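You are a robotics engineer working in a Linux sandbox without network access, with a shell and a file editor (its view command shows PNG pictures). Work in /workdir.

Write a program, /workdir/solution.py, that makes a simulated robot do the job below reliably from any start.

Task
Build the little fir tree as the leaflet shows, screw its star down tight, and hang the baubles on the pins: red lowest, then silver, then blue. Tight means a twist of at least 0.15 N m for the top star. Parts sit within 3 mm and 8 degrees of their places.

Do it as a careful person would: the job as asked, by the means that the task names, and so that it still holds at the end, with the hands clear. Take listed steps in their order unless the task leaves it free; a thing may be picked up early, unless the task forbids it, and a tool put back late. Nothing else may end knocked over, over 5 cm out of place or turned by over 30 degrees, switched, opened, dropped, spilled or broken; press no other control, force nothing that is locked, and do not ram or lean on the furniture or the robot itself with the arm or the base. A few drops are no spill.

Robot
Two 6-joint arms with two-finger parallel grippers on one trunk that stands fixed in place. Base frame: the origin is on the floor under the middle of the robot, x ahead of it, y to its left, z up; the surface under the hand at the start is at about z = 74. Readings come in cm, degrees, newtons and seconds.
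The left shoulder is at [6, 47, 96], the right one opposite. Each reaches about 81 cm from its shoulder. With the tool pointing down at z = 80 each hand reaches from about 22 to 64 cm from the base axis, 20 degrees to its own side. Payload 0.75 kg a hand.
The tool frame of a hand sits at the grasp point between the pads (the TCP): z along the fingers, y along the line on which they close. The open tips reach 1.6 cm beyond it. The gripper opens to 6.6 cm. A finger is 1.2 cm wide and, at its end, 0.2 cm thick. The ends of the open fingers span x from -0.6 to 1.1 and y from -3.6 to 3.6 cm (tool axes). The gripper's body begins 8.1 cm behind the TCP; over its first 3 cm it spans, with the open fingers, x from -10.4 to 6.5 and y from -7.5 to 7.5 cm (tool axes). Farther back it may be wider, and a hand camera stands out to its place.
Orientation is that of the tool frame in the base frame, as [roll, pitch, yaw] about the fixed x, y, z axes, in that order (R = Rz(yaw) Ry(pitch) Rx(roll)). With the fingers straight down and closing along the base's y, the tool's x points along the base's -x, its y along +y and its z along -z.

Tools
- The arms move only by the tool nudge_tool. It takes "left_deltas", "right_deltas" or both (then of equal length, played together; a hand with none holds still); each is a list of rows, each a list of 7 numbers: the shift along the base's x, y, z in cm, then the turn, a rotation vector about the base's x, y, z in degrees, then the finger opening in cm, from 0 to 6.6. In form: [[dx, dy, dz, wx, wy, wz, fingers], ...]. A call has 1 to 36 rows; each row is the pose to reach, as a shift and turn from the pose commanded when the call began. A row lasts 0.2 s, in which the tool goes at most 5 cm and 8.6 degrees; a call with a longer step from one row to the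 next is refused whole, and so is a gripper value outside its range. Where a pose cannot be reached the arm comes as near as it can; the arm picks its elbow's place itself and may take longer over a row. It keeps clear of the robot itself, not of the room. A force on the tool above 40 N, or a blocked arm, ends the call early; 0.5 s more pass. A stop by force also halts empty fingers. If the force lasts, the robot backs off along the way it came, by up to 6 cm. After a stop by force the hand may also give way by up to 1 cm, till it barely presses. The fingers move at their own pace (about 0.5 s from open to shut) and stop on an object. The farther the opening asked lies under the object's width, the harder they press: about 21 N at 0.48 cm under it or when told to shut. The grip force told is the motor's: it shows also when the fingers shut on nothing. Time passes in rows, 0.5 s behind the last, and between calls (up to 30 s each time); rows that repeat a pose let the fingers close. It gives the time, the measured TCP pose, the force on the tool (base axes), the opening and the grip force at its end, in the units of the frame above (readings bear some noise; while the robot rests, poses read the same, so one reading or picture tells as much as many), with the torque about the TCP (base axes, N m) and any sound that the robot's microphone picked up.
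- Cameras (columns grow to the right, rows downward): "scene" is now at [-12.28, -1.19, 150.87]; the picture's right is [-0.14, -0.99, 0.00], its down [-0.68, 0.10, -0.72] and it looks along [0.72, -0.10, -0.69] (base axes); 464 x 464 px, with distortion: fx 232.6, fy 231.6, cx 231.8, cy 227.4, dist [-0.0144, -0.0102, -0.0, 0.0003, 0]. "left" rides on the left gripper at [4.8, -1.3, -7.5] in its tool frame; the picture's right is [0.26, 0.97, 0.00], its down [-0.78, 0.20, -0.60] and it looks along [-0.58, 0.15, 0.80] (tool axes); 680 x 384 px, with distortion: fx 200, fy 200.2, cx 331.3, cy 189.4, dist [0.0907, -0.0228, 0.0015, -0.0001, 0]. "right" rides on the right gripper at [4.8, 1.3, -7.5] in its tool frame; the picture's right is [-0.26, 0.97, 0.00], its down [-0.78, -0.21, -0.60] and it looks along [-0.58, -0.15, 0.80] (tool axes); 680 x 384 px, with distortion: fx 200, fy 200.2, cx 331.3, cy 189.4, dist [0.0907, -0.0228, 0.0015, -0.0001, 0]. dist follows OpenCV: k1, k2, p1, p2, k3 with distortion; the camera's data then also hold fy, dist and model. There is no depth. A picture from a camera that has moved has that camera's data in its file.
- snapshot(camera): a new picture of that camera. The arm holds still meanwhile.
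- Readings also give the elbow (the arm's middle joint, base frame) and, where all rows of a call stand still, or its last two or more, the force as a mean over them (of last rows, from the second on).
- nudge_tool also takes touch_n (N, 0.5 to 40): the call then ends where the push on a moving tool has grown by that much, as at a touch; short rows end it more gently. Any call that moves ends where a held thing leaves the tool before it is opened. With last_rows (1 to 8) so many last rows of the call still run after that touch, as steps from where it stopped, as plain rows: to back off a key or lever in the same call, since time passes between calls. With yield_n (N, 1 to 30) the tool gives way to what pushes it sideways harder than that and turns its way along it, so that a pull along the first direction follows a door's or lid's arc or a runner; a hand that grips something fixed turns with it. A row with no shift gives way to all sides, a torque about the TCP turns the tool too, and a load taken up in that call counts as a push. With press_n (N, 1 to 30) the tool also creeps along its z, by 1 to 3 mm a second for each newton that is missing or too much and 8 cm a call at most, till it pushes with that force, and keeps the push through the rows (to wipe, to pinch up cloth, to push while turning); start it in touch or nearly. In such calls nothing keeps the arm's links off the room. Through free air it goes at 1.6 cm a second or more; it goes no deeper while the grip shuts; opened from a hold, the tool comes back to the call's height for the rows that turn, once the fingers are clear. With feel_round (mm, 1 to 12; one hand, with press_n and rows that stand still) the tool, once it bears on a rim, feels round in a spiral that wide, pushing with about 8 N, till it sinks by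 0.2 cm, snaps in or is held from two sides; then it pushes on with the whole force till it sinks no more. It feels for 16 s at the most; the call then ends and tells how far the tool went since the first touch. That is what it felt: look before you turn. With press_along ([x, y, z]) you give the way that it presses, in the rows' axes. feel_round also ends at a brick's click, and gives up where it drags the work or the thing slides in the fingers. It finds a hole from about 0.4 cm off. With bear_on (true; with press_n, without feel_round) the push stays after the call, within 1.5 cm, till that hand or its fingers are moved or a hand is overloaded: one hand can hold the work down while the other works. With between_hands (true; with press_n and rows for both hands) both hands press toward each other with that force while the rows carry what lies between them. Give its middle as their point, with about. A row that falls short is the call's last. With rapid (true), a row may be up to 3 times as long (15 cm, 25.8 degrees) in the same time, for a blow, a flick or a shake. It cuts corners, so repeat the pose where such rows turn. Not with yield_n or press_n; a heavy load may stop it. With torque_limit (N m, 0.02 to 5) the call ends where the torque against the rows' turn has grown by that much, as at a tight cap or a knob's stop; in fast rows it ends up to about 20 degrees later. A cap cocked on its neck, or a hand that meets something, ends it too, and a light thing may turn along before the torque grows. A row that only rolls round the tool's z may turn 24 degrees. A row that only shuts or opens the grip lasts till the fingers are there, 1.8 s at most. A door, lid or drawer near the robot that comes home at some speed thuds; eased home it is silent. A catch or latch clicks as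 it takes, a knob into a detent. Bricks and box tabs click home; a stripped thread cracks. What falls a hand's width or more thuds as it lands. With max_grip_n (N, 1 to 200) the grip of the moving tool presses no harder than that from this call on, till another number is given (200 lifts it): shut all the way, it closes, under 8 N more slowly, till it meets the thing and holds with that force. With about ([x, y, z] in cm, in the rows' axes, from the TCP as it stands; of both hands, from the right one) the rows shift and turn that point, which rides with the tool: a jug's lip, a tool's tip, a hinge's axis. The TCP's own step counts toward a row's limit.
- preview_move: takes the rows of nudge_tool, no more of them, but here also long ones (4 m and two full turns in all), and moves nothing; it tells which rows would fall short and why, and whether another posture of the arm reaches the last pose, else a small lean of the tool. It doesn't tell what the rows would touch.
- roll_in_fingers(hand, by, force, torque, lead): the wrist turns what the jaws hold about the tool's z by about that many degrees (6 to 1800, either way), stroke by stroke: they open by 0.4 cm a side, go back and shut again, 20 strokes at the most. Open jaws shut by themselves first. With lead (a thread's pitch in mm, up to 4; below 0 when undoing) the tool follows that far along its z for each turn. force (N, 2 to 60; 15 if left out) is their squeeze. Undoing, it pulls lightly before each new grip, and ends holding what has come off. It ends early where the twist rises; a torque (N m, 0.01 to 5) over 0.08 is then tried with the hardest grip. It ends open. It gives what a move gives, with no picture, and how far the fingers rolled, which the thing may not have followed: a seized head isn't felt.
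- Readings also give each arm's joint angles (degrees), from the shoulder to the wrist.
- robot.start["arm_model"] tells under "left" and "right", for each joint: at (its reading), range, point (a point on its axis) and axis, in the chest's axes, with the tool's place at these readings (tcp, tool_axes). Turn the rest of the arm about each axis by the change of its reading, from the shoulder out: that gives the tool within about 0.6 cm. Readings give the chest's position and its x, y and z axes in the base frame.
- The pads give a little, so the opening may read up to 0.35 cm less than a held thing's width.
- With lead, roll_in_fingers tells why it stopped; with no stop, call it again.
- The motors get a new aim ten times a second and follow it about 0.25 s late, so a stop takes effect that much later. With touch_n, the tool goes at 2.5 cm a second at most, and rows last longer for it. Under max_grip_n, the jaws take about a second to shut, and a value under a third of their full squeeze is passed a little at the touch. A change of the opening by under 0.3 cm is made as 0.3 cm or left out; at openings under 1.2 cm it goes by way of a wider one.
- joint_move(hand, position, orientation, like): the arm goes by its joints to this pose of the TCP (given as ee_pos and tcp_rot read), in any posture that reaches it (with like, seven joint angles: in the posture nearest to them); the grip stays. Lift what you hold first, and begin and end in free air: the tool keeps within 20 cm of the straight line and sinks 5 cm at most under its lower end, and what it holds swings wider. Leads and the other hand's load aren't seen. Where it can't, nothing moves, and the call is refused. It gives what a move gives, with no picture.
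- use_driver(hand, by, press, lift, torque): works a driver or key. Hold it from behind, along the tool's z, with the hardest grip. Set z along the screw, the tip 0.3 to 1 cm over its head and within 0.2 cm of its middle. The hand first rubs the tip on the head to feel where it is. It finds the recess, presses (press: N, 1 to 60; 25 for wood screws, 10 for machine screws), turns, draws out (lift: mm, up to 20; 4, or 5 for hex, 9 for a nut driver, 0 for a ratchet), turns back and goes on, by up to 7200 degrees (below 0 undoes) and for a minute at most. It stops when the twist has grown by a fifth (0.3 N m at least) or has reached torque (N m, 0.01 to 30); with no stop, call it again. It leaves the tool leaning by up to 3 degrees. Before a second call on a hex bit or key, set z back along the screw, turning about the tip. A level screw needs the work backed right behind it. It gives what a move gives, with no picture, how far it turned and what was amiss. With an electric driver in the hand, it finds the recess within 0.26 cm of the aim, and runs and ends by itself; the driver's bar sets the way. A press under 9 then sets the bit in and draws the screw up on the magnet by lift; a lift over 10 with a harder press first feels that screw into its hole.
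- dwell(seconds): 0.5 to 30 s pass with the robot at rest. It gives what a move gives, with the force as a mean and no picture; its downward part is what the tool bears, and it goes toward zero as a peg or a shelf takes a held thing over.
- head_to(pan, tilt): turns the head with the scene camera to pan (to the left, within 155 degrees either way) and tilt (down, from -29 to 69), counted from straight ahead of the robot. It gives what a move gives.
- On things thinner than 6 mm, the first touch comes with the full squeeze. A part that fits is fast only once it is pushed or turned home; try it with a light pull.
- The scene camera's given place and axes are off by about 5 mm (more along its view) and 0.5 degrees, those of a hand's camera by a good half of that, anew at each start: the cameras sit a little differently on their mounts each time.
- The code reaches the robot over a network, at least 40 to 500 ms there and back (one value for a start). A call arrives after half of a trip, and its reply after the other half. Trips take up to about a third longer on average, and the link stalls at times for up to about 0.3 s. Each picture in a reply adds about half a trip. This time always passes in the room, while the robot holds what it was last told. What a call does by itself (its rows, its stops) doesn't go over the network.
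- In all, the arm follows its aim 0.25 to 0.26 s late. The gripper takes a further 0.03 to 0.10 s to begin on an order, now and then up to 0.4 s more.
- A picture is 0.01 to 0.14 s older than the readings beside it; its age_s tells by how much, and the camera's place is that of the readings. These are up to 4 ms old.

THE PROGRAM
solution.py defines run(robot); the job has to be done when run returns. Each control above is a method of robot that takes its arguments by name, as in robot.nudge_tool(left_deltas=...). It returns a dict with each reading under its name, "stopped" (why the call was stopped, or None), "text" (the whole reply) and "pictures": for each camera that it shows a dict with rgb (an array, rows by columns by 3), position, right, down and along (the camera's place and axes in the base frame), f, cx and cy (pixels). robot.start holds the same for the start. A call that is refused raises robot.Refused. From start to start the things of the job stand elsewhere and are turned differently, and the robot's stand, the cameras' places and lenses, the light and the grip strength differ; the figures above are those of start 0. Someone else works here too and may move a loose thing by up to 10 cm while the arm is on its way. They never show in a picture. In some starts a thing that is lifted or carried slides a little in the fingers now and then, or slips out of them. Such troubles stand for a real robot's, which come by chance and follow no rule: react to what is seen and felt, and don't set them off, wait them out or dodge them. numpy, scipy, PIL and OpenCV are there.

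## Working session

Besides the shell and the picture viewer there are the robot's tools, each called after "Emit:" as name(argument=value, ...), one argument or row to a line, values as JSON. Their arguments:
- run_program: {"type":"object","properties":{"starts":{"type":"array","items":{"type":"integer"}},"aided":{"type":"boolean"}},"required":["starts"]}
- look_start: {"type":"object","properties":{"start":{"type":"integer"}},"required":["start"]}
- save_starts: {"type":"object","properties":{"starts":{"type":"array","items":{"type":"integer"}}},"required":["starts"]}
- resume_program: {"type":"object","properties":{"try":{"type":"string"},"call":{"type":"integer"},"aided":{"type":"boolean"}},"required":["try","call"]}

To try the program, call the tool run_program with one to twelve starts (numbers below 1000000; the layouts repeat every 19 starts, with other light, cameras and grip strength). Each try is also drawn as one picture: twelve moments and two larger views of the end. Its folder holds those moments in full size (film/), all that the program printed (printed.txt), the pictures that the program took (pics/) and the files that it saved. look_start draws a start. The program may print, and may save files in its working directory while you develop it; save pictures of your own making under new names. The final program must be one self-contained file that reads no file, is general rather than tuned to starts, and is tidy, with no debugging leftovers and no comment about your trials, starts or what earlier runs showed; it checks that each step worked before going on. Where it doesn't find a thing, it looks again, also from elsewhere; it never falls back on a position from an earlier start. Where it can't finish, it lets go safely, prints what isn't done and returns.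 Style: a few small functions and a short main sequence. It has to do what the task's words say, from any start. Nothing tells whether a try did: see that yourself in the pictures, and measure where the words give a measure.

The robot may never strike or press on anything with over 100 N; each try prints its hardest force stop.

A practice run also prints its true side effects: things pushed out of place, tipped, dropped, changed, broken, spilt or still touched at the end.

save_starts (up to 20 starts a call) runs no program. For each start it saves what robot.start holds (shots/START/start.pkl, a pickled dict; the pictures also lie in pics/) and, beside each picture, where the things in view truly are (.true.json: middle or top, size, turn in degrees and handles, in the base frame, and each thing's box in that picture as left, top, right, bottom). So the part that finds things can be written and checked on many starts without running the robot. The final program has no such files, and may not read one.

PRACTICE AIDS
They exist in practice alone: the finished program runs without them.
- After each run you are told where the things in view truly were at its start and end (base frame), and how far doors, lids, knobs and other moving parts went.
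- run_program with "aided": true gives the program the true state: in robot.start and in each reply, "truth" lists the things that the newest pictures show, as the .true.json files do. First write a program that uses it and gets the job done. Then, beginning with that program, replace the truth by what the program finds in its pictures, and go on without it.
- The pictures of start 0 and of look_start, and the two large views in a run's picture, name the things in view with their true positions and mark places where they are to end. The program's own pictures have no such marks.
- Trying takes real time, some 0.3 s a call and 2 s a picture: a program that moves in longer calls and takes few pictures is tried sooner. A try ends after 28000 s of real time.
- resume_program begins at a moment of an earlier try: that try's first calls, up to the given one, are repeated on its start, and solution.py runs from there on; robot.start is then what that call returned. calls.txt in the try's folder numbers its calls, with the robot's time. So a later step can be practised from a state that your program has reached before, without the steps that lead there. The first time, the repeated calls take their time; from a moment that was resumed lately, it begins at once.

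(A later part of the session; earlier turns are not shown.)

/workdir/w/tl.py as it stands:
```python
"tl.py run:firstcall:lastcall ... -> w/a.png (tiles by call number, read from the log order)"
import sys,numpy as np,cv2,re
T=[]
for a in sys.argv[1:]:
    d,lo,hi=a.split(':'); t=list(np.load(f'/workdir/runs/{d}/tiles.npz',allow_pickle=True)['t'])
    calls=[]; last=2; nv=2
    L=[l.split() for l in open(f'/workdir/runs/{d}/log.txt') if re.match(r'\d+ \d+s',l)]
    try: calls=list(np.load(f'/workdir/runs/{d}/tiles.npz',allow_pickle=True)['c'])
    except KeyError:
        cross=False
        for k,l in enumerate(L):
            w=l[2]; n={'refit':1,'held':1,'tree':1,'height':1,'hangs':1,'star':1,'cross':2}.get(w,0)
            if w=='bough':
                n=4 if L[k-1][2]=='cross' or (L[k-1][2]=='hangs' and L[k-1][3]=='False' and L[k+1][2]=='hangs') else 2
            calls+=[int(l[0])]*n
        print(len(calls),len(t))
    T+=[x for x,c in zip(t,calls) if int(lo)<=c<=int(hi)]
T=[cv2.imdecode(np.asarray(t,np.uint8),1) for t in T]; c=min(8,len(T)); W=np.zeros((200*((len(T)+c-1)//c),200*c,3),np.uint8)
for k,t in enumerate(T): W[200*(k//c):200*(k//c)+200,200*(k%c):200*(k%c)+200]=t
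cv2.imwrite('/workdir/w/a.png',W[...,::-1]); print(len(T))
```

```bash
cd /workdir; grep -n "" runs/033_start75/log.txt | sed -n '1,4p' | cut -c1-1500; awk '$1>=440' runs/033_start75/log.txt | grep -v " tree \| bough " | cut -c1-260 | head -120
```

```text
1:3 3s pot [40.   5.6 74. ]
2:58 82s pot [40.   5.6 74. ]
3:70 118s pot [40.   5.6 74. ]
4:79 141s tree True 0.56 [39.54  5.24 73.99] -0.0 [-0.46 -0.36 -0.01 -0.  ]
459 944s found 18 [('star', [49.0, -33.2, 75.6])]
459 944s PRINT no star was in sight
463 955s refit star True 0.60 [ 49.01 -33.27  75.6 ] [ 0.   -0.02 -0.04 -1.11 -0.97  0.37]
463 955s refit red bauble True 0.37 [ 45.62 -32.8   76.14] [-0.05  0.06 -0.02  3.27 82.6  -7.99]
467 972s closed star right 2.38 [ 0.02  0.11 -0.02]
469 973s held star 1 0.45 [ 0.17 -0.01 -0.04 -6.12  3.42 -3.26]
469 973s handover
475 986s held star 3 0.49 [-0.07 -0.01  0.09  3.47 -4.19 -1.06]
475 986s cross [0.07 0.27 0.21] 0.52
479 999s closed star left 0.72 [-0.26 -0.   -0.12]
482 1002s held star 1 0.17 [0. 0. 0. 0. 0. 0.]
487 1014s held star 2 0.19 [0. 0. 0. 0. 0. 0.]
487 1014s way cost 0.00
489 1024s held star 1 0.03 [0. 0. 0. 0. 0. 0.]
495 1036s held star 3 0.13 [-0.18  0.01  0.02 -0.21  4.81  0.25]
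495 1036s cross [-0.16  0.23 -0.05] 0.57
500 1062s let go star left lag [ 0.   -0.03  0.01] f [-1.1  0.3  1.1] 
506 1073s star height 0.18 0.73 [-0.03 -0.01 21.73]
510 1084s closed star left 0.7 [-0.06  0.03 -0.05]
525 1110s closed star left 0.68 [0.08 0.14 0.5 ]
541 1136s closed star left 0.68 [0.1  0.22 0.4 ]
557 1163s closed star left 0.68 [0.23 0.28 0.36]
573 1191s closed star left 0.68 [0.19 0.17 0.48]
583 1204s screwed 73 tq [0.18 0.12 0.53] [ 0.31 -0.07  1.33 -1.34 -1.06  3.53]
584 1205s let go star left lag [-0.01 -0.01  0.01] f [ 2.  -4.5  2. ] 
590 1216s star height 0.0 0.77 [-0.03 -0.07 21.55]
590 1216s MARK 13 crown star cpu 208
590 1216s plan red bauble right cost 1.58 pitch 50
590 1216s plan red bauble right cost 1.95 pitch 41
590 1216s plan red bauble right cost 1.33 pitch 43
590 1216s plan red bauble right cost 1.52 pitch 70
596 1240s refit red bauble True 0.69 [ 46.47 -33.22  76.08] [  0.85  -0.42  -0.05 -53.63 -14.51  16.71]
596 1240s plan red bauble right cost 1.35 pitch 57
600 1248s closed red bauble right 2.41 [-0.05  0.08 -0.04]
602 1250s held red bauble 1 0.50 [  0.    -0.     0.05 -34.27  44.67 -27.23]
602 1250s way cost 0.90
606 1257s held red bauble 2 0.59 [ 0.   -0.   -0.01 -0.    0.    0.  ]
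606 1257s way cost 0.89
609 1272s held red bauble 1 0.50 [ 0.01 -0.   -0.03  0.    0.   -0.  ]
615 1283s held red bauble 3 0.55 [  0.1   -0.    -0.25 -30.5  -19.95 -24.53]
615 1283s cross [0. 0. 0.] 0.42
616 1290s ring [ 3.12 -1.54  0.89]
616 1290s PRINT no room to place the red bauble
617 1292s handover
617 1292s PRINT the red bauble sits badly in the hand
618 1296s handover
618 1296s PRINT the red bauble sits badly in the hand
619 1300s way cost 0.21
622 1313s held red bauble 1 0.49 [-0.02  0.    0.03  0.    0.    0.  ]
624 1316s let go red bauble right lag [-0.07  0.11 -0.12] f [-2.2 -1.8  1.3] 
626 1319s plan red bauble right cost 0.93 pitch 42
630 1325s refit red bauble False 0.00 [ 50.91 -30.33  77.27] [0. 0. 0. 0. 0. 0.]
641 1354s found 17 []
641 1354s PRINT the red bauble is not where it was
641 1354s plan red bauble right cost 0.60 pitch 36
645 1364s refit red bauble True 0.63 [ 29.52 -36.99  76.03] [ 0.09  0.03 -0.13 -0.27 -1.96 -0.12]
645 1364s plan red bauble right cost 0.95 pitch 67
650 1381s closed red bauble right 2.41 [0.06 0.02 0.1 ]
652 1383s held red bauble 1 0.59 [ 0.05  0.    0.18 -0.78 -0.19 -1.32]
652 1383s way cost 0.01
656 1391s held red bauble 2 0.64 [ 0.09  0.01 -0.21  1.7  -1.95  1.75]
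656 1391s way cost 0.03
658 1396s held red bauble 1 0.61 [-0.02 -0.   -0.03  0.18 -1.75 -0.17]
666 1422s held red bauble 3 0.64 [-0.   -0.    0.01  0.14 -0.03 -0.06]
666 1422s cross [0. 0. 0.] 0.50
667 1428s ring [ 3.88 -0.07 -0.19]
667 1428s way cost 0.04
675 1448s held red bauble 3 0.48 [-0.03  0.    0.04  0.15  0.07  0.68]
675 1448s cross [0. 0. 0.] 0.32
676 1453s ring [ 0.69  0.03 -0.08]
679 1457s pull True 0.31 f [-4.2 -4.8  8.3]
679 1457s let go red bauble right lag [-0.04 -0.    0.16] f [ 2.2  1.6 -2.4] [ 0.73 -0.04 -0.09]
685 1470s hangs True 0.55 [-0.16  0.03 -0.39]
685 1470s MARK 14 decorate red bauble cpu 244
741 1553s found 17 []
741 1553s PRINT no red bauble was in sight
799 1640s found 17 []
799 1640s PRINT no red bauble was in sight
857 1728s found 17 []
857 1728s PRINT no red bauble was in sight
915 1816s found 17 []
915 1816s PRINT no red bauble was in sight
973 1901s found 18 [('red bauble', [41.6, -2.0, 76.0])]
973 1901s PRINT no red bauble was in sight
973 1901s plan red bauble right cost 1.32 pitch 60
978 1922s star height -0.05 0.69 [ 0.07 -0.07 21.5 ]
982 1934s closed star left 0.68 [0.2  0.03 0.24]
986 1954s let go star left lag [ 0. -0.  0.] f [ 3.  -4.4  3.3] 
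996 1980s star height -0.05 0.72 [-0.04  0.1  21.5 ]
1000 1990s closed star left 0.7 [-0.17  0.09  0.14]
1002 1994s let go star left lag [0.   0.01 0.  ] f [ 3.6 -5.4  3.5] 
1009 2009s turned by 225 asked 231
1015 2028s refit red bauble False 0.00 [41.62 -1.98 76.01] [0. 0. 0. 0. 0. 0.]
1025 2049s found 17 []
1025 2049s PRINT the red bauble is not where it was
1079 2128s found 18 [('red bauble', [37.7, 13.6, 75.9])]
1079 2128s PRINT no red bauble was in sight
1079 2128s plan red bauble left cost 0.52 pitch 38
1084 2151s star height 0.05 0.74 [ 0.05  0.01 21.6 ]
1088 2164s closed star left 0.7 [-0.1  0.1  0.1]
1091 2176s let go star left lag [-0.  0.  0.] f [ 2.  -1.  -1.1] 
1097 2188s turned by 118 asked 121
1101 2202s refit red bauble False 0.00 [37.69 13.6  75.87] [0. 0. 0. 0. 0. 0.]
1111 2225s found 17 []
1111 2225s PRINT the red bauble is not where it was
1164 2301s found 17 []
1164 2301s PRINT no red bauble was in sight
1220 2382s found 17 []
1220 2382s PRINT no red bauble was in sight
1274 2462s found 18 [('red bauble', [44.1, -0.3, 76.5])]
1274 2462s PRINT no red bauble was in sight
1274 2462s plan red bauble right cost 1.23 pitch 38
1274 2462s plan red bauble right cost 0.54 pitch 34
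1279 2481s star height -0.0 0.73 [ 0.05 -0.01 21.55]
1283 2493s closed star left 0.7 [-0.15  0.13  0.24]
1287 2513s let go star left lag [ 0.01  0.   -0.  ] f [ 2.5 -1.6  2.9] 
1297 2538s star height 0.02 0.75 [-0.07  0.01 21.57]
1301 2548s closed star left 0.7 [-0.11  0.07  0.22]
1303 2552s let go star left lag [0.01 0.   0.  ] f [ 1.2 -2.2 -0.1] 
1310 2566s turned by 244 asked 248
```

View /workdir/runs/033_start75/film.png

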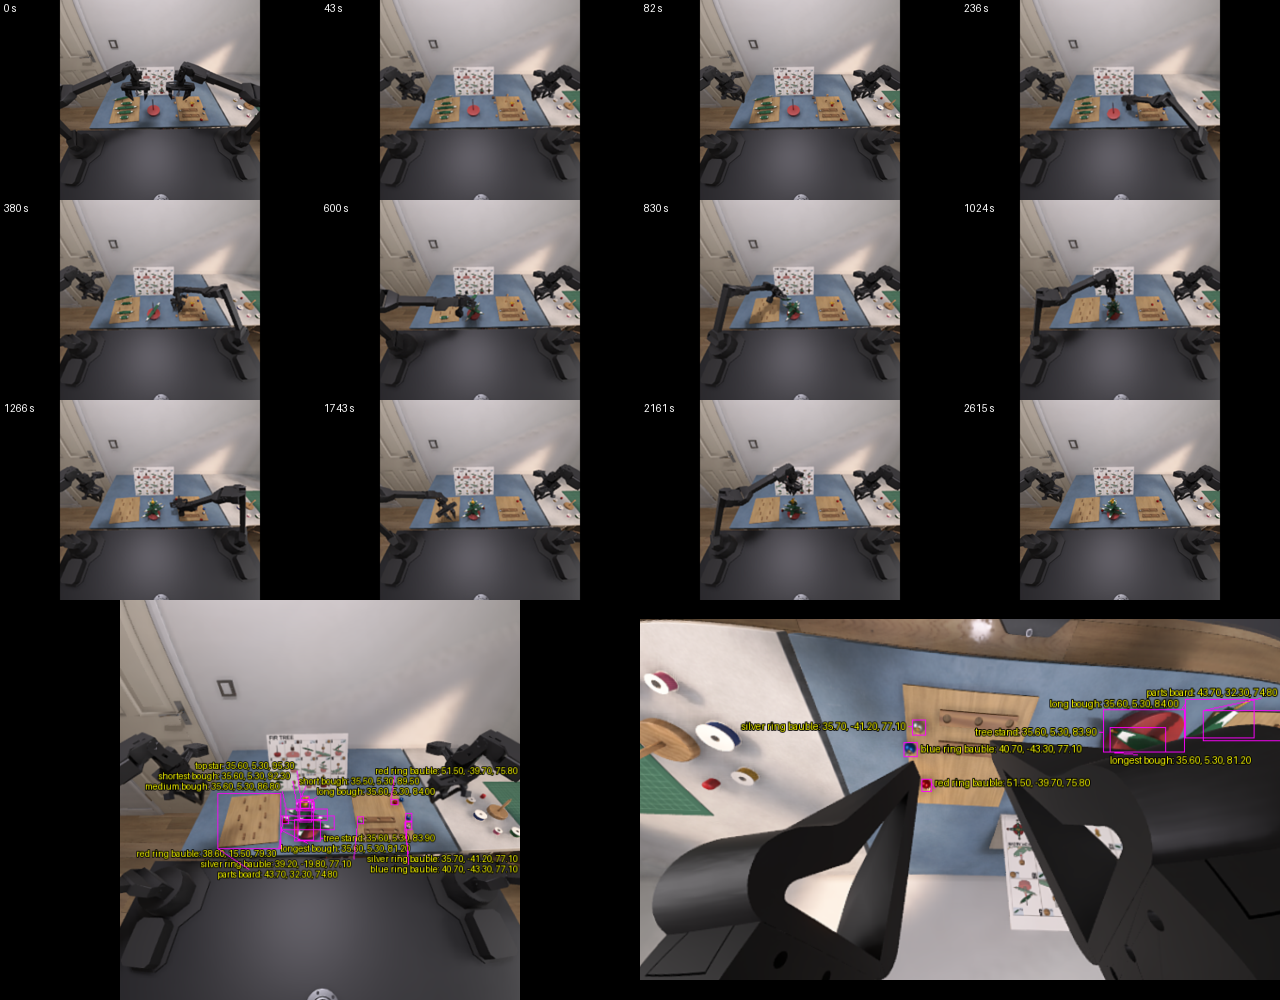

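```bash
cd /workdir; cat w/src/40_kinds.py w/src/45_find.py w/src/50_world.py
```

```text
# ------------------------------------------------------------------- parts

TABLE, BOARD = 74.0, 74.8
POT, POST, STUD = 4.0, 18.2, 19.8
STAR_FOOT, RING, PIN_SLOPE = 2.75, 2.4, 20
WIRE, DARK, GOLD, GREEN = range(4)


@dataclass(eq=False)
class Grip:
    """A way to take a part: across its axis at the height `anchor`, from one of so many sides, within these angles."""
    width: float
    anchor: float = 0.0
    sides: int = 360
    pitches: tuple = (0, 360)
    rolls: tuple = (0, 0)
    leans: tuple = (0, 0)
    depths: tuple = (0.3, 1.25)
    pad: float = 0.28
    dip: float = 0.0            # how much deeper the fingers go than planned, at the risk of a light touch

    @property
    def opening(self):
        return self.width + 1.3

    def grasps(self, u):
        """Tool poses in the part's frame, from rows of four numbers between 0 and 1."""
        side = 360 / self.sides * np.floor(self.sides * u[:, 0])
        pitch, roll, lean, depth = (np.interp(u[:, k], [0, 1], span)
                                    for k, span in ((1, self.pitches), (2, self.rolls), (2, self.leans), (3, self.depths)))
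        return shift(self.anchor * Z) @ pointing(side, pitch, roll) @ spin(0, lean) @ shift(-self.pad * X - depth[:, None] * Z)


@dataclass(eq=False)
class Kind:
    """A sort of part, with z along the way it stands on the tree."""
    name: str
    tint: tuple                 # its colour as log(red / green), log(blue / green)
    shape: np.ndarray           # its edges
    blob: np.ndarray            # edges that look alike however it lies
    core: np.ndarray            # points that show its colour
    balls: np.ndarray           # balls that cover it
    tilts: tuple                # the ways it may lie
    heights: tuple              # how high its origin may lie above the floor
    grip: Grip
    rise: float = 0.0           # how far it reaches below its origin when upright
    marks: np.ndarray = None
    reach: float = 0.0          # a bough's half length

    def shown(self, poses, views, blur=0):
        """How well its edges and marks show at each pose."""
        score = evidence(self.shape, poses, views, blur)[0]
        return score if self.marks is None else 0.65 * score + 0.35 * staining(self.marks, poses, views)

    def likeness(self, tints):
        return np.exp(-(length(tints - self.tint) / (0.17 + 0.3 * length(self.tint))) ** 2)


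def stand_kind():
    square = mirrored([[0.444, 0.444]])
    post = [edges(between([x, y, 5], [x, y, POST], 0.8), Z, np.sign(x) * X, np.sign(y) * Y) for x, y in square]
    pot = rim(5.85, POT - 0.08, 0, 90, 40)
    top = [contour(square, POST, 1, 0.3), rod(18.8 * Z, 19.6 * Z, 0.28, 0.15), rim(0.2, STUD, 90, 45, 8)]
    balls = np.r_[with_radius(between(POT * Z, STUD * Z, 0.8), 0.6), with_radius(circle(4.9, 3, 24), 1.1),
                  with_radius(np.r_[circle(3.1, 2.5, 12), circle(1.2, 2.5, 4)], 1.6)]
    return Kind('stand', (0.84, 0.03), np.concatenate([pot] + post + top), pot, circle(4, POT, 8), balls, (0,), (0,),
                Grip(0.89, anchor=14.5, sides=4, pitches=(45, 90), depths=(0, 0.3)))


def sleeve_kind():
    ends = [np.r_[rim(0.65, 1.3 * s, 90 * s, 90 * s, 16), rim(1.5, 1.3 * s, 90 * s, 0, 24)] for s in (1, -1)]
    balls = with_radius(np.r_[circle(0.9, 0.7, 8), circle(0.9, -0.7, 8)], 0.75)
    return Kind('sleeve', (0.33, -0.22), np.concatenate([rod(-1.3 * Z, 1.3 * Z, 1.5)] + ends), ball(1.65),
                circle(1, 0, 4), balls, (0, 30, 90), (1.3, 1.7, 2.1), Grip(3.0), 1.3)


def bead_kind():
    ends = [np.r_[rim(0.65, 0.9 * s, 90 * s, 90 * s, 16, 1.5), rim(0.95, 0.9 * s, 90 * s, 40 * s, weight=0.6),
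                  rim(1.25, 0.485 * s, 40 * s, 0, weight=0.8)] for s in (1, -1)]
    return Kind('bead', (0.25, -0.32), np.concatenate([rod(-0.48 * Z, 0.48 * Z, 1.25)] + ends), ball(1.25),
                circle(0.9, 0, 4), with_radius(circle(0.4, 0, 6), 0.9), (0, 45, 90), (0.9, 1.3, 1.7), Grip(2.5), 0.9,
                np.concatenate([marks(circle(0.35, 0.9 * s, 5), DARK, s * Z) for s in (1, -1)]))


def bough_kind(name, reach, pinned):
    widths = np.array([[1.4, 1.5], [0.6 * reach, 1.26], [reach, 0.6]])
    snow = [[0.8 * reach, 0], [0.714 * reach, -0.84], [reach - 0.15, -0.5], [reach - 0.15, 0.5], [0.714 * reach, 0.84]]
    end = contour(snow, 0.5, 1, 0.4, walls=False)
    along = np.linspace(0.5 - reach, reach - 0.5, int(2 * reach))
    inset = np.interp(np.abs(along), *widths.T) - 0.55
    balls = with_radius(np.concatenate([np.c_[along, side * inset, 0 * along] for side in (-1, 1)]), 0.62)
    if pinned:
        pin = [reach + 0.2, 0, -0.04], [reach + 1.7, 0, 0.5]
        end = np.r_[end, rod(*pin, 0.135, 0.4)]
        balls = np.r_[balls, with_radius(np.r_[between(*pin, 0.4), between(*pin, 0.4) * [-1, 1, 1]], 0.25)]
    hole = contour(mirrored([[0.47, 0.47]]), 0.5, 1, 0.25, walls=False)
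    shape = np.r_[slab(mirrored(widths), -0.5, 0.5, 0.8), hole, end, posed(end, spin(2, 180))]
    return Kind(name, (-0.4, -0.22), shape, rim(0.52, 0.5, 90, 90, 16), circle(1, 0.3, 6), balls, (0, 18),
                (0.5, 0.9, 1.3, 1.7, 2.1), Grip(3.0, sides=2, pitches=(30, 150), depths=(0.7, 1.6)), 0.5, reach=reach)


def star_kind():
    corners = circle(1, 0, 20)[(5 + 2 * np.arange(10)) % 20, :2] * np.tile([[2.3], [1.15]], (5, 1))
    plate = posed(slab(corners, -0.4, 0.4, 0.38), spin(0, 90))
    plate = plate[(plate[:, 2] > -1) | (np.abs(plate[:, 0]) > 1.22)]
    collar = np.r_[rim(1.2, 0, -90, 0, 24), rim(1.2, 1.2, 0, 45, 24, 0.6),
                   rod(0.1 * Z, 1.1 * Z, 1.2), rim(0.31, 0, -90, -90, 10)]
    points = np.c_[corners[::2, 0], np.zeros(5), corners[::2, 1]]
    balls = np.r_[with_radius(0.85 * points, 0.45), with_radius(0.4 * points, 0.7), with_radius(circle(0.6, -2.15, 6), 0.7)]
    return Kind('star', (0.2, -0.9), np.r_[plate, posed(collar, shift(-STAR_FOOT * Z))], None,
                0.4 * points, balls, (0, 90, 92, 102), (0.7, 1.2, 1.7), Grip(2.6, anchor=-2.2, depths=(0.5, 1.55)), STAR_FOOT,
                marks(np.r_[0.7 * points, circle(0.8, -2.3, 5)], GOLD))


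def bauble_kind(colour, tint):
    spokes = circle(1, 0, 20)[:, ::-1]
    ring = RING * Z + 0.75 * spokes
    wire = [edges(ring, np.cross(X, spokes), radius=r) for r in (0.09, -0.09)]
    fitting = np.concatenate([rod(1.3 * Z, 1.6 * Z, 0.375, 0.15)] + wire)
    fitting[:, 6:12] = np.tile(shadowed(fitting[:, :3], 1.29), 2)
    shape = np.r_[ball(1.29), rim(0.375, 1.6, 90, 0, 10), fitting]
    balls = np.r_[[[0, 0, 0, 1.3]], with_radius(RING * Z + circle(0.65, 0, 8)[:, ::-1], 0.25)]
    return Kind(colour + ' bauble', tint, shape, ball(1.29), circle(0.8, 0, 4), balls, (0, 80, 112, 140), (1.3, 1.7, 2.1),
                Grip(2.6, rolls=(0, 360)), 1.3, marks(ring, WIRE, shadowed(ring, 1.29)))


STAND, SLEEVE, BEAD, STAR = stand_kind(), sleeve_kind(), bead_kind(), star_kind()
BOUGHS = [bough_kind('longest bough', 10.5, True), bough_kind('long bough', 8.9, True), bough_kind('medium bough', 7.3, True),
          bough_kind('short bough', 5.5, False), bough_kind('shortest bough', 3.7, False)]
BAUBLES = [bauble_kind('red', (1.9, 0.2)), bauble_kind('silver', (0.07, -0.02)), bauble_kind('blue', (-0.86, 0.54))]
STACK = [SLEEVE, BOUGHS[0], BEAD, BOUGHS[1], BEAD, BOUGHS[2], BEAD, BOUGHS[3], BEAD, BOUGHS[4]]
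KIT = [*BOUGHS, STAR, *2 * BAUBLES, *4 * [BEAD], SLEEVE]
ASKEW = Grip(3.0, sides=2, pitches=(60, 120), leans=(-12, 12), depths=(1.0, 2.1), dip=0.5)
BY_PLATE = Grip(0.8, anchor=0.3, sides=2, pitches=(90, 90), depths=(0.5, 0.7), pad=0.0)


# ----------------------------------------------------------------- finding

SURE, LIKELY, POSSIBLE = 0.55, 0.35, 0.25


def nearest(views, point, count=6):
    return sorted((view for view in views if view.sees(point)), key=lambda view: length(view.eye - point))[:count]


def tints_at(points, views, within=45):
    """The colour that most pictures show at each point; NaN where none does."""
    seen = []
    for view in views:
        colours = view.colours.at(view.project(points))
        shown = (colours[..., 3] > 0.99) & (length(points - view.eye) < within)
        seen.append(np.where(shown[..., None], np.log((colours[..., [0, 2]] + 8) / (colours[..., [1]] + 8)), np.nan))
    ranked = np.sort(seen, 0)
    return np.take_along_axis(ranked, np.isfinite(ranked).sum(0, keepdims=True) // 2, 0)[0]


def balance(arm, views):
    """Takes the colour cast out of a hand camera, going by the table's cloth and the boards."""
    tints = tints_at(grid(np.arange(30, 60), np.arange(-50, 50), [BOARD]), views)
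    red, blue = np.nanpercentile(tints * [1, -1], [25, 85], axis=0).mean(0) * [1, -1] - [0.02, -0.06]
    arm.gains = np.float32(np.exp(max(red, 0, blue) - np.array([red, 0, blue])))
    for view in views:
        del view.maps['colours']


def merit(kind, pose, views):
    """How well the pictures bear out such a part at this pose: about 0.6 if true, 0.1 if not."""
    if not views:
        return 0.0
    likeness = np.nan_to_num(kind.likeness(tints_at(carry(pose, kind.core), views))).mean()
    return min(kind.shown(pose, views), evidence(kind.shape, pose, views)[0] + 0.08) * min(1.0, likeness / 0.4)


def settle(kind, poses, views, spread):
    """The pose that fits best, searched from these guesses; `spread` tells which ways it may vary."""
    for blur in (2, 1):
        best = np.resize(poses[np.argsort(-kind.shown(poses, views, blur))[:6]], (6, 4, 4))
        scatter = np.minimum(spread, [0.3] * 3 + [14] * 3) * RANDOM.random((72, 2)).repeat(3, 1)
        poses = np.r_[best, moved(np.tile(best, (12, 1, 1)), RANDOM.normal(size=(72, 6)) * scatter)]
    return fit(kind.shape, poses[kind.shown(poses, views, 1).argmax()], views, spread, reach=0.3)


def search(kind, pose, views, spread):
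    """The pose that fits best within about `spread` of this one."""
    guesses = moved(pose, RANDOM.normal(size=(1500, 6)) * spread * np.linspace(0, 1.3, 1500)[:, None])
    poses = np.array([fit(kind.shape, pose, views, spread, reach=0.3), settle(kind, guesses, views, spread)])
    strain = [length(difference(option, pose) / spread) for option in poses]
    return poses[np.argmax(kind.shown(poses, views) - 0.05 * np.minimum(strain, 2.5) - [0, 0.03])]


def find_ring(kind, pose, views):
    """A bauble's pose, turned about its ball if the ring doesn't show where it should but clearly does elsewhere."""
    before = staining(kind.marks, pose, views, doubt=1.0)
    if before > 0.3:
        return pose
    ways = directions(1200)[:, None]
    guesses = (upright(place(pose), heading(ways)) @ spin(1, angle(ways, Z)) @ spin(2, np.arange(0, 180, 20))).reshape(-1, 4, 4)
    best = guesses[np.argsort(-staining(kind.marks, guesses, views, doubt=1.0))[:30]]
    other = settle(kind, best, views, (0.1, 0.04, 0.1, 10, 10, 10))
    return other if staining(kind.marks, other, views, doubt=1.0) > max(before + 0.18, 0.36) else pose


def peaks(kind, spots, views):
    """The spots that look most like the middle of such a part, the best first."""
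    tiles, scores = np.unique(spots[:, :2] // 6, axis=0, return_inverse=True)[1].ravel(), np.zeros(len(spots))
    core = kind.core if kind.blob is not None else circle(1, 0, 6)
    for tile in range(tiles.max() + 1):
        members = np.flatnonzero(tiles == tile)
        close = nearest(views, spots[members].mean(0), 8)
        if close:
            scores[members] = np.nan_to_num(kind.likeness(tints_at(spots[members, None] + core, close))).mean(1)
            scores[scores < 0.25 * (tiles == tile)] = 0
            members = members[scores[members] > 0]
            if len(members) and kind.blob is not None:
                scores[members] = np.minimum(scores[members], 0.6) * evidence(kind.blob, shift(spots[members]), close, 2)[0]
    while scores.max() > 0.02:
        spot = spots[scores.argmax()]
        scores[length(spots - spot) < 2.2] = 0
        yield spot


def identify(kind, spot, views, count=300, again=True):
    """The merit and the pose of such a part at about this spot, however it lies."""
    close, poses = nearest(views, spot + kind.core.mean(0)), []
    for tilt in kind.tilts if close else ():
        if kind in BAUBLES:
            start = fit(kind.blob, shift(spot), close, (0.3, 0.3, 0.1, 0.1, 0.1, 0.1), reach=0.35, rounds=4)
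        else:
            start = shift(spot + RANDOM.normal(size=(count, 3)) * 0.22)
        first, last = RANDOM.uniform(0, 360, (2, count))
        if kind is STAR and tilt > 90:
            last = RANDOM.normal(90, 12, count)
        guesses = start @ spin(2, first) @ spin(1, RANDOM.normal(tilt, 9, count)) @ spin(2, last)
        lowest = (carry(guesses, kind.balls[:, :3])[..., 2] - kind.balls[:, 3]).min(1)
        if lowest.max() > TABLE - 0.6:
            poses.append(settle(kind, guesses[lowest > TABLE - 0.6], close, (1, 1, 1, 30, 30, 30)))
    if not poses:
        return 0.0, shift(spot)
    pose = poses[kind.shown(np.array(poses), close).argmax()]
    guess = merit(kind, pose, close), pose
    if again and POSSIBLE < guess[0] < SURE:
        return max(guess, identify(kind, place(pose), views, again=False), key=lambda guess: guess[0])
    return guess


def look_alikes(kind):
    return next((family for family in (BOUGHS, [BEAD, SLEEVE]) if kind in family), [kind])


def census(kinds, floor, views, taken, least):
    """Looks for these parts above the floor points, outside the balls `taken`. Returns (kind, pose) of those found."""
    wanted, taken, guesses, found = list(kinds), list(taken), [], []

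    def free(point):
        return ball_gap(with_radius(point[None], 0.35), np.array(taken)) > 0

    def accept(bar):
        for score, pose, kind in sorted(guesses, key=lambda guess: -guess[0]):
            ground = floor[length((floor - place(pose))[:, :2]).argmin(), 2]
            if score > bar and kind in wanted and free(place(pose)) and pose[2, 3] > ground - 0.1:
                wanted.remove(kind)
                taken.extend(carry_balls(pose, kind.balls))
                found.append((kind, pose))

    for kind in dict.fromkeys(kinds):
        spots = np.concatenate([floor + height * Z for height in kind.heights])
        for spot in itertools.islice(filter(free, peaks(kind, spots, views)), kinds.count(kind) + 10):
            if kind not in wanted:
                break
            readings = [(*identify(other, spot, views), other) for other in look_alikes(kind)]
            guesses.append(max(readings, key=lambda guess: guess[0]))
            accept(SURE)
    accept(least)
    return found


# ---------------------------------------------------------------- the room

FIXTURES = [block([0, 120], [-90, 90], [0, TABLE]), block([-30, 18], [-70, 70], [0, 85]),
            block([-30, 16], [36, 58], [0, 100]), block([-30, 16], [-58, -36], [0, 100])]
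UNSURVEYED = [block([0, 120], [-90, 90], [0, TABLE + 6]),      # wherever the parts and the leaflet may be
              Hull(np.r_[grid([57, 99], [-45, 45], [TABLE]), grid([73, 99], [-45, 45], [102])])]


class Part:
    """A thing of the job. Its `seat` is its pose on its `base`: the stand, an arm, or None for the room."""

    def __init__(self, kind, pose):
        self.kind, self.base, self.seat, self.lay = kind, None, pose, pose

    @property
    def pose(self):
        return self.base.pose @ self.seat if self.base else self.seat

    def put(self, pose, base=None):
        self.base, self.seat = base, inverse(base.pose) @ pose if base else pose
        self.lay = self.lay if base else pose

    @property
    def balls(self):
        return carry_balls(self.pose, self.kind.balls)


class Room:
    """The arms and all that is known of what lies around them."""

    def __init__(self, robot):
        self.robot, self.arms = robot, [Arm(robot, 'left'), Arm(robot, 'right')]
        self.arms[0].partner, self.arms[1].partner = self.arms[::-1]
        self.parts, self.stand, self.steps, self.front, self.mistaken = [], None, [], 24.0, []
        self.keep_out, self.stacked, self.spot = np.zeros((0, 4)), [], None
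        self.solids = list(FIXTURES)

    def on(self, base):
        return [part for part in self.parts if part.base is base and part is not self.stand]

    def held(self):
        return next((part for arm in self.arms for part in self.on(arm)), None)

    def stand_astray(self):
        """Tells whether the stand has left the spot where it was set for the work."""
        return length(place(self.stand.pose) - self.spot) > 2.5

    def nearest(self, point):
        """The loose parts, the nearest to the point first."""
        return sorted(self.on(None), key=lambda part: length(place(part.pose) - point))

    def floor(self, points):
        """The points of the table, the boards or the racks that lie under these."""
        points = points * [1, 1, 0] + TABLE * Z
        for step in self.steps:
            top = step.hull.max_bound[2]
            points[step.gap(points * [1, 1, 0] + (TABLE + 0.1) * Z) < 0, 2] = top
        return points

    def floor_near(self, point, span):
        points = grid(np.arange(self.front - 1, 78, 0.5), np.arange(-56, 56, 0.5), [0])
        beside_pot = length((points - place(self.stand.pose))[:, :2]) > 6
        points = self.floor(points[beside_pot & (length((points - point)[:, :2]) < span)])
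        return points[np.min([solid.gap(points + Z) for solid in self.solids], 0) > 0]

    def obstacles(self, arm=None, skip=()):
        """Balls for the parts and, for an arm that is to move, for the other arm."""
        balls = [self.keep_out] + [part.balls for part in self.parts if part not in skip and (part.base or 0) is not arm]
        if arm:
            balls.append(arm.partner.balls(arm.partner.pose))
        return np.concatenate(balls)

    def clearance(self, balls, obstacles):
        solids = [(solid.gap(balls[..., :3]) - balls[..., 3]).min(-1) for solid in self.solids + self.steps]
        return np.min(solids + [ball_gap(balls, obstacles)], 0)

    def load(self, arm):
        """Balls for what the hand holds, in its own frame."""
        return np.concatenate([np.zeros((0, 4))] + [carry_balls(part.seat, part.kind.balls) for part in self.on(arm)])

    def gap(self, arm, poses, opening, obstacles, loaded=False):
        """How far the arm stays from everything with its tool at each of these poses."""
        points = carry(poses, hand_points(opening))
        low, high = points.min((0, 1)) - 5, points.max((0, 1)) + 5
        close = obstacles[((obstacles[:, :3] > low) & (obstacles[:, :3] < high)).all(1)]
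        gaps = [solid.gap(points).min(-1) for solid in self.solids + self.steps]
        if loaded and self.on(arm):
            gaps.append(self.clearance(carry_balls(poses, self.load(arm)), obstacles))
        return np.min(gaps + [hand_gap(poses, opening, close), self.clearance(arm.links(poses), obstacles)], 0)


def match_rectangle(mask, points, half, side=0):
    """Where a rectangle of this half size fills the mask best, with nothing before or beside it."""
    offsets, options = grid(np.arange(-30, 30.1, 0.5), np.arange(-30, 30.1, 0.5), [0]), []
    for yaw in range(-24, 25, 2):
        local = offsets @ spin(2, yaw)[:3, :3]
        outside = (np.abs(local[:, :2]) - half).max(1)
        kernel = np.where(outside < 0, 1.0, -1.0 * ((outside < 2) & (local[:, 0] < half[0])))
        score = cv2.filter2D(np.float32(mask), -1, kernel.reshape(121, 121), borderType=cv2.BORDER_CONSTANT).ravel()
        score[points[:, 1] * side < 0] = 0
        options.append((score.max(), upright(points[score.argmax()], yaw)))
    return max(options, key=lambda option: option[0])[1]


def map_furniture(room, views):
    """Finds the table's front edge, the boards and the leaflet, and levels the arms' frame on the boards."""
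    xs = np.arange(18, 82, 0.5)
    points = grid(xs, np.arange(-58, 58, 0.5), [BOARD])
    red, blue = tints_at(points, views).T.reshape(2, len(xs), -1)
    warmth = red - blue - np.nanpercentile((red - blue)[(xs > 30) & (xs < 58)], 20)
    edge = np.argmax((warmth < 0.25).mean(1) > 0.3)
    warmth[:edge + 1] = np.nan
    wood, paper = (warmth > 0.55) & (red < 0.5), (warmth > 0.17) & (warmth < 0.6) & (xs[:, None] > 52)
    outline_, boards = slab(mirrored([[14.95, 12.97]]), -0.78, -0.06, 1.5), []
    for side in (1, -1):
        pose = match_rectangle(wood, points, (15, 13), side)
        boards.append(fit(outline_, pose, nearest(views, place(pose), 10), reach=1.0))
    across, middle = unit(place(boards[0]) - place(boards[1])), np.mean(place(np.array(boards)), 0)
    up = unit(np.cross(np.cross(across, boards[0][:3, 2] + boards[1][:3, 2]), across))
    level = shift([*middle[:2], BOARD]) @ turn(np.degrees(np.cross(up, Z))) @ shift(-middle)
    for arm in room.arms:
        arm.level = level
    for view in views:
        view.locate()
    boards = [upright([*place(board)[:2], BOARD], heading(board[:3, 0])) for board in boards]
    room.front = xs[edge]
    room.steps = [block([-15, 15], [-13, 13], [-5, 0], board) for board in boards]
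    room.steps += [block([x - 1.5, x + 1.5], [-6, 10], [-5, 0.8], boards[1]) for x in (-10, -3.5)]
    leaflet = match_rectangle(paper, points, (2.6, 21)) @ shift(-3 * X)
    room.solids.append(Hull(carry(leaflet, np.r_[grid([0, 28], [-22, 22], [-5, 0]), grid([14.5, 28], [-22, 22], [27])])))
```

```bash
cd /workdir; cat w/src/60_plans.py
```

```text
# ---------------------------------------------------------------- planning
# A way of doing something is made from a row of numbers between 0 and 1, and the search
# keeps the row whose poses leave most room. Poses come as [step along the way, row, 4, 4].

TIGHT, WIDE, HOVER = 0.4, 2.0, 6.0


@dataclass
class Stage:
    """Straight moves of one arm through these tool poses, each of which should keep its margin."""
    arm: Arm
    poses: np.ndarray
    opening: float
    obstacles: np.ndarray
    margins: tuple
    loaded: bool = False


def ease(room, stages, cost, bound):
    """For each row the least share of any margin that it keeps. Only the most promising are tried in full."""
    score = np.minimum(bound, 1.5) + np.zeros(len(cost))
    for stage in stages:
        leaps = np.abs(np.diff(stage.arm.solve(stage.poses), axis=0)).max((0, 2), initial=0)
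        lowest = (stage.poses[..., 2, :3] @ hand_points(stage.opening).T).min(-1) + stage.poses[..., 2, 3]
        score = np.min([score, stage.arm.slack(stage.poses).min(0) / 6, (90 - leaps) / 10, (lowest.min(0) - TABLE) / TIGHT], 0)
    tried = np.union1d(np.argsort(cost - score)[:150], np.flatnonzero(score > 0.6)[:200])
    result = score - 100
    for stage in stages:
        for poses, margin in zip(stage.poses, stage.margins):
            gaps = room.gap(stage.arm, poses[tried], stage.opening, stage.obstacles, stage.loaded)
            score[tried] = np.minimum(score[tried], gaps / margin)
    result[tried] = score[tried]
    return result


def choose(room, design, size, what, count=4000):
    """The best result of `design`, and its cost. `design` turns rows into (stages, cost, bound on ease, results)."""
    for _ in range(3):
        u = RANDOM.random((count, size))
        for scatter in (0.06, 0.04, 0.02, 0.01, 0):
            stages, cost, bound, results = design(u)
            cost = cost + np.zeros(len(u))
            eases = ease(room, stages, cost, bound)
            order = np.argsort(cost - np.minimum(3 * eases - 1.4, np.minimum(eases, 0.75 + 0.25 * eases)))[:10]
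            u = np.clip(np.r_[u[order], np.tile(u[order], (8, 1)) + RANDOM.normal(size=(80, size)) * scatter], 0, 0.9999)
        if eases[order[0]] > 0.45:
            return results[..., order[0], :, :], cost[order[0]] + max(0, 1 - eases[order[0]])
    raise Trouble(f'no room to {what}')


def backed(poses, *distances):
    return np.array([poses @ shift(-distance * Z) for distance in distances])


def raised(poses, *heights):
    return np.array([shift(np.multiply.outer(height, Z)) @ poses for height in heights])


def taking(room, arm, part, grip, grasps):
    """The stages, the cost and the bound on ease of picking the part up with these grasps."""
    tool = part.pose @ grasps
    stages = [Stage(arm, backed(tool, HOVER, 1.5, 0), grip.opening, room.obstacles(arm), (1.2, TIGHT, TIGHT)),
              Stage(arm, raised(tool, 0, 5), grip.width, room.obstacles(arm, [part]), (TIGHT, 1.2))]
    depth = (inverse(grasps) @ [0, 0, grip.anchor, 1])[:, 2]
    cost = 0.5 * depth + 0.6 * np.abs(tool[:, 2, 1])
    return stages, cost, (hand_gap(grasps, grip.width, part.kind.balls) + 0.5) / TIGHT


def blindness(arm, part, grasps):
    """A cost for grasps that show the hand's own camera a bough edge-on, or hide a bauble's ring from it."""
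    if part.kind in BOUGHS:
        return np.maximum(0.5 - np.abs(unit(place(grasps @ arm.mount))[:, 2]), 0)
    if part.kind not in BAUBLES:
        return 0.0
    sight = unit(place(grasps @ arm.mount) - RING * Z)
    line = with_radius(RING * Z + np.linspace(0.5, 6, 8)[:, None] * sight[:, None], 0.7)
    free = np.minimum(hand_gap(grasps, part.kind.grip.width, line), ball_gap(line, part.kind.balls[:1]))
    return 0.5 * np.clip(-free, 0, 1)


def leaving(room, arm, part, target, tool):
    """The stages of bringing the part to its target along these tool poses, letting go and backing off."""
    opening, obstacles = target.grip.opening, np.r_[room.obstacles(skip=[part]), arm.partner.balls(arm.partner.rest)]
    return [Stage(arm, tool, target.grip.width, obstacles, (1.2,) + (TIGHT,) * (len(tool) - 1)),
            Stage(arm, backed(tool[-1], 0, 2.5, target.retreat), opening, obstacles, (TIGHT, TIGHT, 1.5))]


class Target:
    """Where a part is to go. `ways` makes its poses from the hover to the release, their cost and a bound on their ease."""
    size, grip, retreat = 0, None, 7.0

    def __init__(self, room, kind):
        self.room, self.kind, self.grip = room, kind, self.grip or kind.grip
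        self.part = self.arm = self.grasp = None    # what was let go there, by which arm, and from which grasp


class OnPost(Target):
    """The seat of the stack's part number `level`."""
    size = 3

    def __init__(self, room, level):
        super().__init__(room, STACK[level])
        height = POT + 2 * sum(kind.rise for kind in STACK[:level]) + self.kind.rise
        self.seat = upright(height * Z, 90 * (level // 2 % 2))
        self.entry = STUD + self.kind.rise - height

    def ways(self, u):
        if self.kind in BOUGHS:
            turned = spin(2, 180 * np.floor(2 * u[:, 0]))
        else:
            turned = spin(2, 360 * u[:, 0]) @ spin(0, 180 * np.floor(2 * u[:, 1]))
        drop = np.minimum(0.1 + 3 * u[:, 2], self.entry - 2.8).clip(0.1)
        way = raised(self.room.stand.pose @ self.seat @ turned, self.entry + 1.5, (self.entry + drop) / 2, drop)
        return way, 0.25 * drop, 9


class OnStud(Target):
    """The star's place on the tip of the stud, with room for its first turn."""
    size, grip, retreat = 1, BY_PLATE, 3.5
    TURNS = np.linspace(0, -300, 6)

    def ways(self, u):
        start = upright(place(self.room.stand.pose) + (STUD + STAR_FOOT) * Z, 360 * u[:, 0])
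        return np.r_[raised(start, 1.5), start @ spin(2, self.TURNS[:, None])], 0, 9


class OnPin(Target):
    """The pin at one `end` (0 or 180 degrees) of a bough."""
    size = 4
    WAY = np.array([[4, 0, 0], [2.2, 0, 0], [0.75, 0, 0], [0.7, 0, -0.25]])     # of the ring, counted from the pin's root

    def __init__(self, room, tier):
        super().__init__(room, BAUBLES[tier])
        self.tier, self.end = tier, 0

    def choose_end(self, arm):
        """Takes the free pin that is nearest to the arm."""
        hung = [part for part in self.room.on(self.room.stand) if part.kind is self.kind]
        self.end = 0
        along = self.root[:3, 0] * [1, 1, 0]
        towards = place(self.bough.pose) - place(hung[0].pose) if hung else arm.shoulder - place(self.bough.pose)
        self.end = 0 if along @ towards > 0 else 180

    @property
    def bough(self):
        return next(part for part in self.room.parts if part.kind is BOUGHS[self.tier])

    @property
    def root(self):
        """The pose at the pin's root, with x along the pin."""
        return self.bough.pose @ spin(2, self.end) @ shift([self.bough.kind.reach + 0.1, 0, -0.07]) @ spin(1, -PIN_SLOPE)

    def ways(self, u):
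        swing, twist, tip = (2 * u[:, :3] - 1).T * [[60], [35], [22]]
        hanging = spin(0, swing) @ spin(1, tip) @ spin(2, twist + 180 * np.floor(2 * u[:, 3])) @ shift(-RING * Z)
        way = self.root @ shift(self.WAY)[:, None] @ hanging
        return way, (swing / 70) ** 2 + (twist / 45) ** 2 + 0.3 * ((tip - 10) / 30) ** 2, 9


class OnTable(Target):
    """A free, flat spot away from the tree and the boughs' rests, where a part can be laid, if possible as it last lay."""
    size = 5

    def __init__(self, room, part):
        super().__init__(room, part.kind)
        self.load, self.lying = part, shift(-place(part.lay)) @ part.lay
        self.grip = ASKEW if part.kind in BOUGHS else self.grip

    def ways(self, u):
        room, tilt = self.room, (2 * u[:, 3:] - 1) ** 3 * (30 if self.kind in BOUGHS else 150)
        lying = spin(2, 360 * u[:, 2]) @ turn(np.c_[tilt, 0 * u[:, 0]]) @ self.lying
        lowest = (lying[:, 2, :3] @ self.kind.balls[:, :3].T - self.kind.balls[:, 3]).min(1)
        spots = room.floor(np.c_[room.front + 8 + 26 * u[:, 0], 96 * u[:, 1] - 48, u[:, 0]])
        pose = shift(spots + np.outer(0.2 - lowest, Z)) @ lying
        reach = self.kind.reach + 2.5
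        around = carry(pose, grid([-reach, -reach / 2, 0, reach / 2, reach], [-2.5, 2.5], [-2.5, 2.5]))
        flat = (np.ptp(room.floor(around)[..., 2], axis=1) < 0.1) & (around[..., 0].min(1) > room.front + 3)
        flat &= room.steps[0].gap(spots - 0.5 * Z) > 0
        apart = ball_gap(with_radius(around, 0.0), room.obstacles(skip=[self.load]))
        bound = np.minimum(apart / 2, length((spots - place(room.stand.pose))[:, :2]) - 16) - 9 * ~flat
        return raised(pose, 4, 0), length(tilt) / 60, bound


class WorkSpot(Target):
    """A place on the table where both arms reach the whole tree and one comes straight down on its top."""
    size, YAW = 2, -30

    def ways(self, u):
        room, (left, right) = self.room, self.room.arms
        spots = np.c_[room.front + 6.5 + 20 * u[:, 0], 30 * u[:, 1] - 12, np.full(len(u), TABLE)]
        boards = np.min([step.gap(spots) for step in room.steps], 0)
        loose = ball_gap(with_radius(spots[:, None], 0.0), room.obstacles(skip=[room.stand, *room.stacked]))
        cost = 0.08 * length(spots - right.shoulder) + 0.15 * np.maximum(36 - spots[:, 0], 0) + 0.2 * np.maximum(10 - loose, 0)
        bound = np.minimum(boards - 5.7, 53.5 - length((spots - left.shoulder)[:, :2]))
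        start = room.stand.lay
        way = [upright(spots + share * (place(start) - spots), self.YAW + share * (heading(start[:3, 0]) - self.YAW))
               for share in (0.75, 0.5, 0.25, 0)]
        return np.r_[raised(np.array(way), 2.5)[0], way[-1:]], cost, bound


def plan_move(room, arm, part, target):
    """A grasp that both picks the part up and brings it to its target."""
    def design(u):
        grasps, (way, price, limit) = target.grip.grasps(u), target.ways(u[:, 4:])
        stages, cost, bound = taking(room, arm, part, target.grip, grasps)
        cost += price + blindness(arm, part, grasps)
        return stages + leaving(room, arm, part, target, way @ grasps), cost, np.minimum(bound, limit), grasps
    return choose(room, design, 4 + target.size, f'move the {part.kind.name}', count=12000)


def plan_way(room, arm, part, target):
    """The way to the target for a part as it sits in the hand, and its cost."""
    def design(u):
        way, cost, bound = target.ways(u)
        return leaving(room, arm, part, target, way @ inverse(part.seat)), cost, bound, way
    return choose(room, design, target.size, f'place the {part.kind.name}', count=1500)


def plan_second_grasp(room, arm, part, first, target, here=False):
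    """A grasp for the target that can be made while the other hand holds the part with the grasp `first`, maybe just `here`."""
    grip, holder = target.grip, with_radius(carry(first, hand_points(part.kind.grip.width)), 0.0)
    opened = with_radius(carry(first, hand_points(part.kind.grip.opening)), 0.0)

    def design(u):
        grasps, (way, cost, bound) = grip.grasps(u), target.ways(u[:, 4:])
        gaps = [hand_gap(grasps, grip.width, part.kind.balls) + 0.7, hand_gap(grasps, grip.opening, part.kind.balls),
                hand_gap(grasps, grip.width, opened), hand_gap(grasps, grip.width, holder)]
        gaps += [hand_gap(poses, grip.opening, holder) for poses in backed(grasps, 0, 2)]
        gaps.append(hand_gap(grasps, grip.width, carry_balls(first @ shift(-2 * Z) @ inverse(first), opened)))
        stages = leaving(room, arm, part, target, way @ grasps)
        if here:
            stages.append(Stage(arm, backed(part.pose @ grasps, HOVER, 0), grip.opening, room.obstacles(arm), (1.0, 0.1)))
        return stages, cost + blindness(arm, part, grasps), np.minimum(np.min(gaps, 0) / TIGHT, bound), grasps
    return choose(room, design, 4 + target.size, f'take the {part.kind.name} over', count=3000)[0]


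def plan_meeting(room, part, giver, first, second):
    """A pose of the part at which one hand can give it and the other can take it."""
    obstacles = room.obstacles(skip=[part])

    def design(u):
        poses = shift([28, -20, 84] + u[:, :3] * [26, 40, 30]) @ pointing(360 * u[:, 3], 180 * u[:, 4] - 90, 360 * u[:, 5])
        holds = ((giver, poses @ first), (giver.partner, poses @ second))
        stages = [Stage(arm, backed(tool, 0, HOVER), 4.0, obstacles, (2 * WIDE, WIDE)) for arm, tool in holds]
        one, two = (arm.links(tool) for arm, tool in holds)
        apart = length(one[:, :, None, :3] - two[:, None, :, :3]).min((1, 2)) - 8
        return stages, 0.02 * (poses[:, 2, 3] - 84), apart / 8, poses
    return choose(room, design, 6, f'hand the {part.kind.name} over', count=12000)[0]


def plan_pick(room, arm, part, liking=np.zeros(3)):
    """Any grasp that picks the part up; `liking` favours some directions of the tool."""
    def design(u):
        grasps = part.kind.grip.grasps(u)
        stages, cost, bound = taking(room, arm, part, part.kind.grip, grasps)
        return stages, grasps[:, :3, 2] @ liking + cost, bound, grasps
    return choose(room, design, 4, f'pick the {part.kind.name} up', count=12000)[0]


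def plan_handover(room, giver, part, target):
    """A grasp to pick the part up with, from which the other hand can take it to its target."""
    for _ in range(6):
        with contextlib.suppress(Trouble):
            first = plan_pick(room, giver, part, RANDOM.normal(size=3) * 0.4)
            plan_meeting(room, part, giver, first, plan_second_grasp(room, giver.partner, part, first, target))
            return first
    raise Trouble(f'no way to hand the {part.kind.name} over')


def plan_look(room, arm, point, distance, rise, earlier):
    """A tool pose whose camera has a free view down on the point, from another side than the earlier views."""
    obstacles = room.obstacles(arm)
    screens = obstacles[(length(obstacles[:, :3] - point) > 2.2) & (length(obstacles[:, :3] - point) < distance)]

    def design(u):
        further = u[:, 5] ** 3
        directed = shift(point) @ pointing(360 * u[:, 0], rise + 50 * u[:, 1] - 25, 360 * u[:, 2])
        aims = directed @ shift(-np.outer(distance * (1 + further), Z))
        tool = aims @ spin(1, 10 + 22 * u[:, 3]) @ spin(0, 70 * u[:, 4] - 35) @ shift(-place(arm.mount))
        shares = np.linspace(0.3, 0.85, 6)
        sight = place(aims)[:, None] + shares[:, None] * (point - place(aims))[:, None]
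        cone = with_radius(sight, 1.8 * shares)
        free = np.min([ball_gap(cone, screens), hand_gap(tool, arm.width, cone),
                       ball_gap(with_radius(carry(inverse(tool), sight), 1.8 * shares), room.load(arm))], 0)
        line = with_radius(point + np.linspace(1.4, 7, 8)[:, None] * unit(place(aims) - point)[:, None], 0.5)
        hidden = -np.minimum(ball_gap(line, screens[screens[:, 3] > 1]), hand_gap(arm.partner.pose, arm.partner.width, line))
        cost = np.abs(arm.solve(tool) - arm.goal).max(-1) / 250 + length(u[:, [1, 3, 4]] - 0.5) ** 2 + 3 * further
        cost += np.maximum(-free, 0) + 2 * np.maximum(hidden, 0)
        cost += sum(np.maximum(50 - angle(place(aims) - point, view.eye - point), 0) / 25 for view in earlier)
        return [Stage(arm, tool[None], arm.width, obstacles, (WIDE,), loaded=True)], cost, 9, tool
    return choose(room, design, 6, 'look', count=8000)[0]
```

```bash
cd /workdir/w; python tl.py 033_start75:460:645; awk '$1>=270 && $1<=345' ../runs/033_start76/log.txt | cut -c1-200
```

```text
34
274 584s refit long bough True 0.67 [56.93 25.4  75.89] [ 0.    0.03  0.02 -0.42 -0.06  0.1 ]
278 602s refit long bough True 0.66 [56.93 25.4  75.9 ] [-0.    0.    0.01  0.02 -0.02 -0.02]
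278 602s plan long bough left cost 0.97 pitch 71
282 613s closed long bough left 2.89 [ 0.06  0.02 -0.14]
284 614s held long bough 1 0.43 [ 0.1  -0.02 -0.36 -2.85  1.29 -2.57]
284 614s way cost 0.12
286 620s held long bough 1 0.43 [ 0.05 -0.01 -0.02 -0.25 -0.12  0.07]
288 622s let go long bough left lag [0.01 0.1  0.01] f [-0.9  0.7  0.9] 
290 626s PRINT there was no room to pick the long bough up
294 632s refit long bough True 0.64 [54.21 48.02 74.4 ] [  0.09   0.02  -1.68   0.84  43.4  172.61]
294 632s plan long bough left cost 1.42 pitch 88
298 641s closed long bough left 2.89 [0.2  0.09 0.06]
300 643s held long bough 1 0.45 [-0.07  0.01 -0.14  0.06  3.34 -0.59]
300 643s way cost 0.46
304 652s held long bough 2 0.36 [-0.03  0.02  0.04  0.18 -0.2  -0.04]
304 652s tree True 0.50 [30.64 -0.09 74.03] -30.3 [ 0.06  0.04 -0.08  0.16]
304 652s way cost 0.46
306 659s held long bough 1 0.48 [-0.    0.01  0.01  0.12  0.05  0.02]
312 682s   WIGGLES 4 False 18.626789947770405 [ 0.06 -0.23  1.17]
313 683s PRINT the long bough does not go onto the post
314 684s way cost 0.47
318 693s held long bough 2 0.52 [-0.02  0.01  0.03  0.04 -0.68 -0.06]
318 693s tree True 0.58 [30.63 -0.06 73.95] -30.3 [-0.01  0.04 -0.08 -0.  ]
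318 693s way cost 0.47
320 702s held long bough 1 0.38 [ 0.    0.   -0.    0.02 -0.06  0.05]
326 725s   WIGGLES 4 False 18.55017187692181 [ 0.21 -0.16  1.19]
327 726s PRINT the long bough does not go onto the post
328 727s way cost 0.00
330 732s held long bough 1 0.43 [ 0.    0.   -0.03  0.03 -0.2   0.07]
332 735s let go long bough left lag [0.07 0.07 0.  ] f [-0.8  0.7  2.6] 
338 744s refit long bough True 0.63 [44.88 48.3  74.46] [-0.47  0.28 -0.4   0.99 -0.28 -0.24]
338 744s plan long bough left cost 1.23 pitch 89
343 760s closed long bough left 2.89 [0.06 0.02 0.04]
345 762s held long bough 1 0.49 [-0.01  0.02 -0.07  0.22  0.65 -0.15]
345 762s way cost 0.46
```

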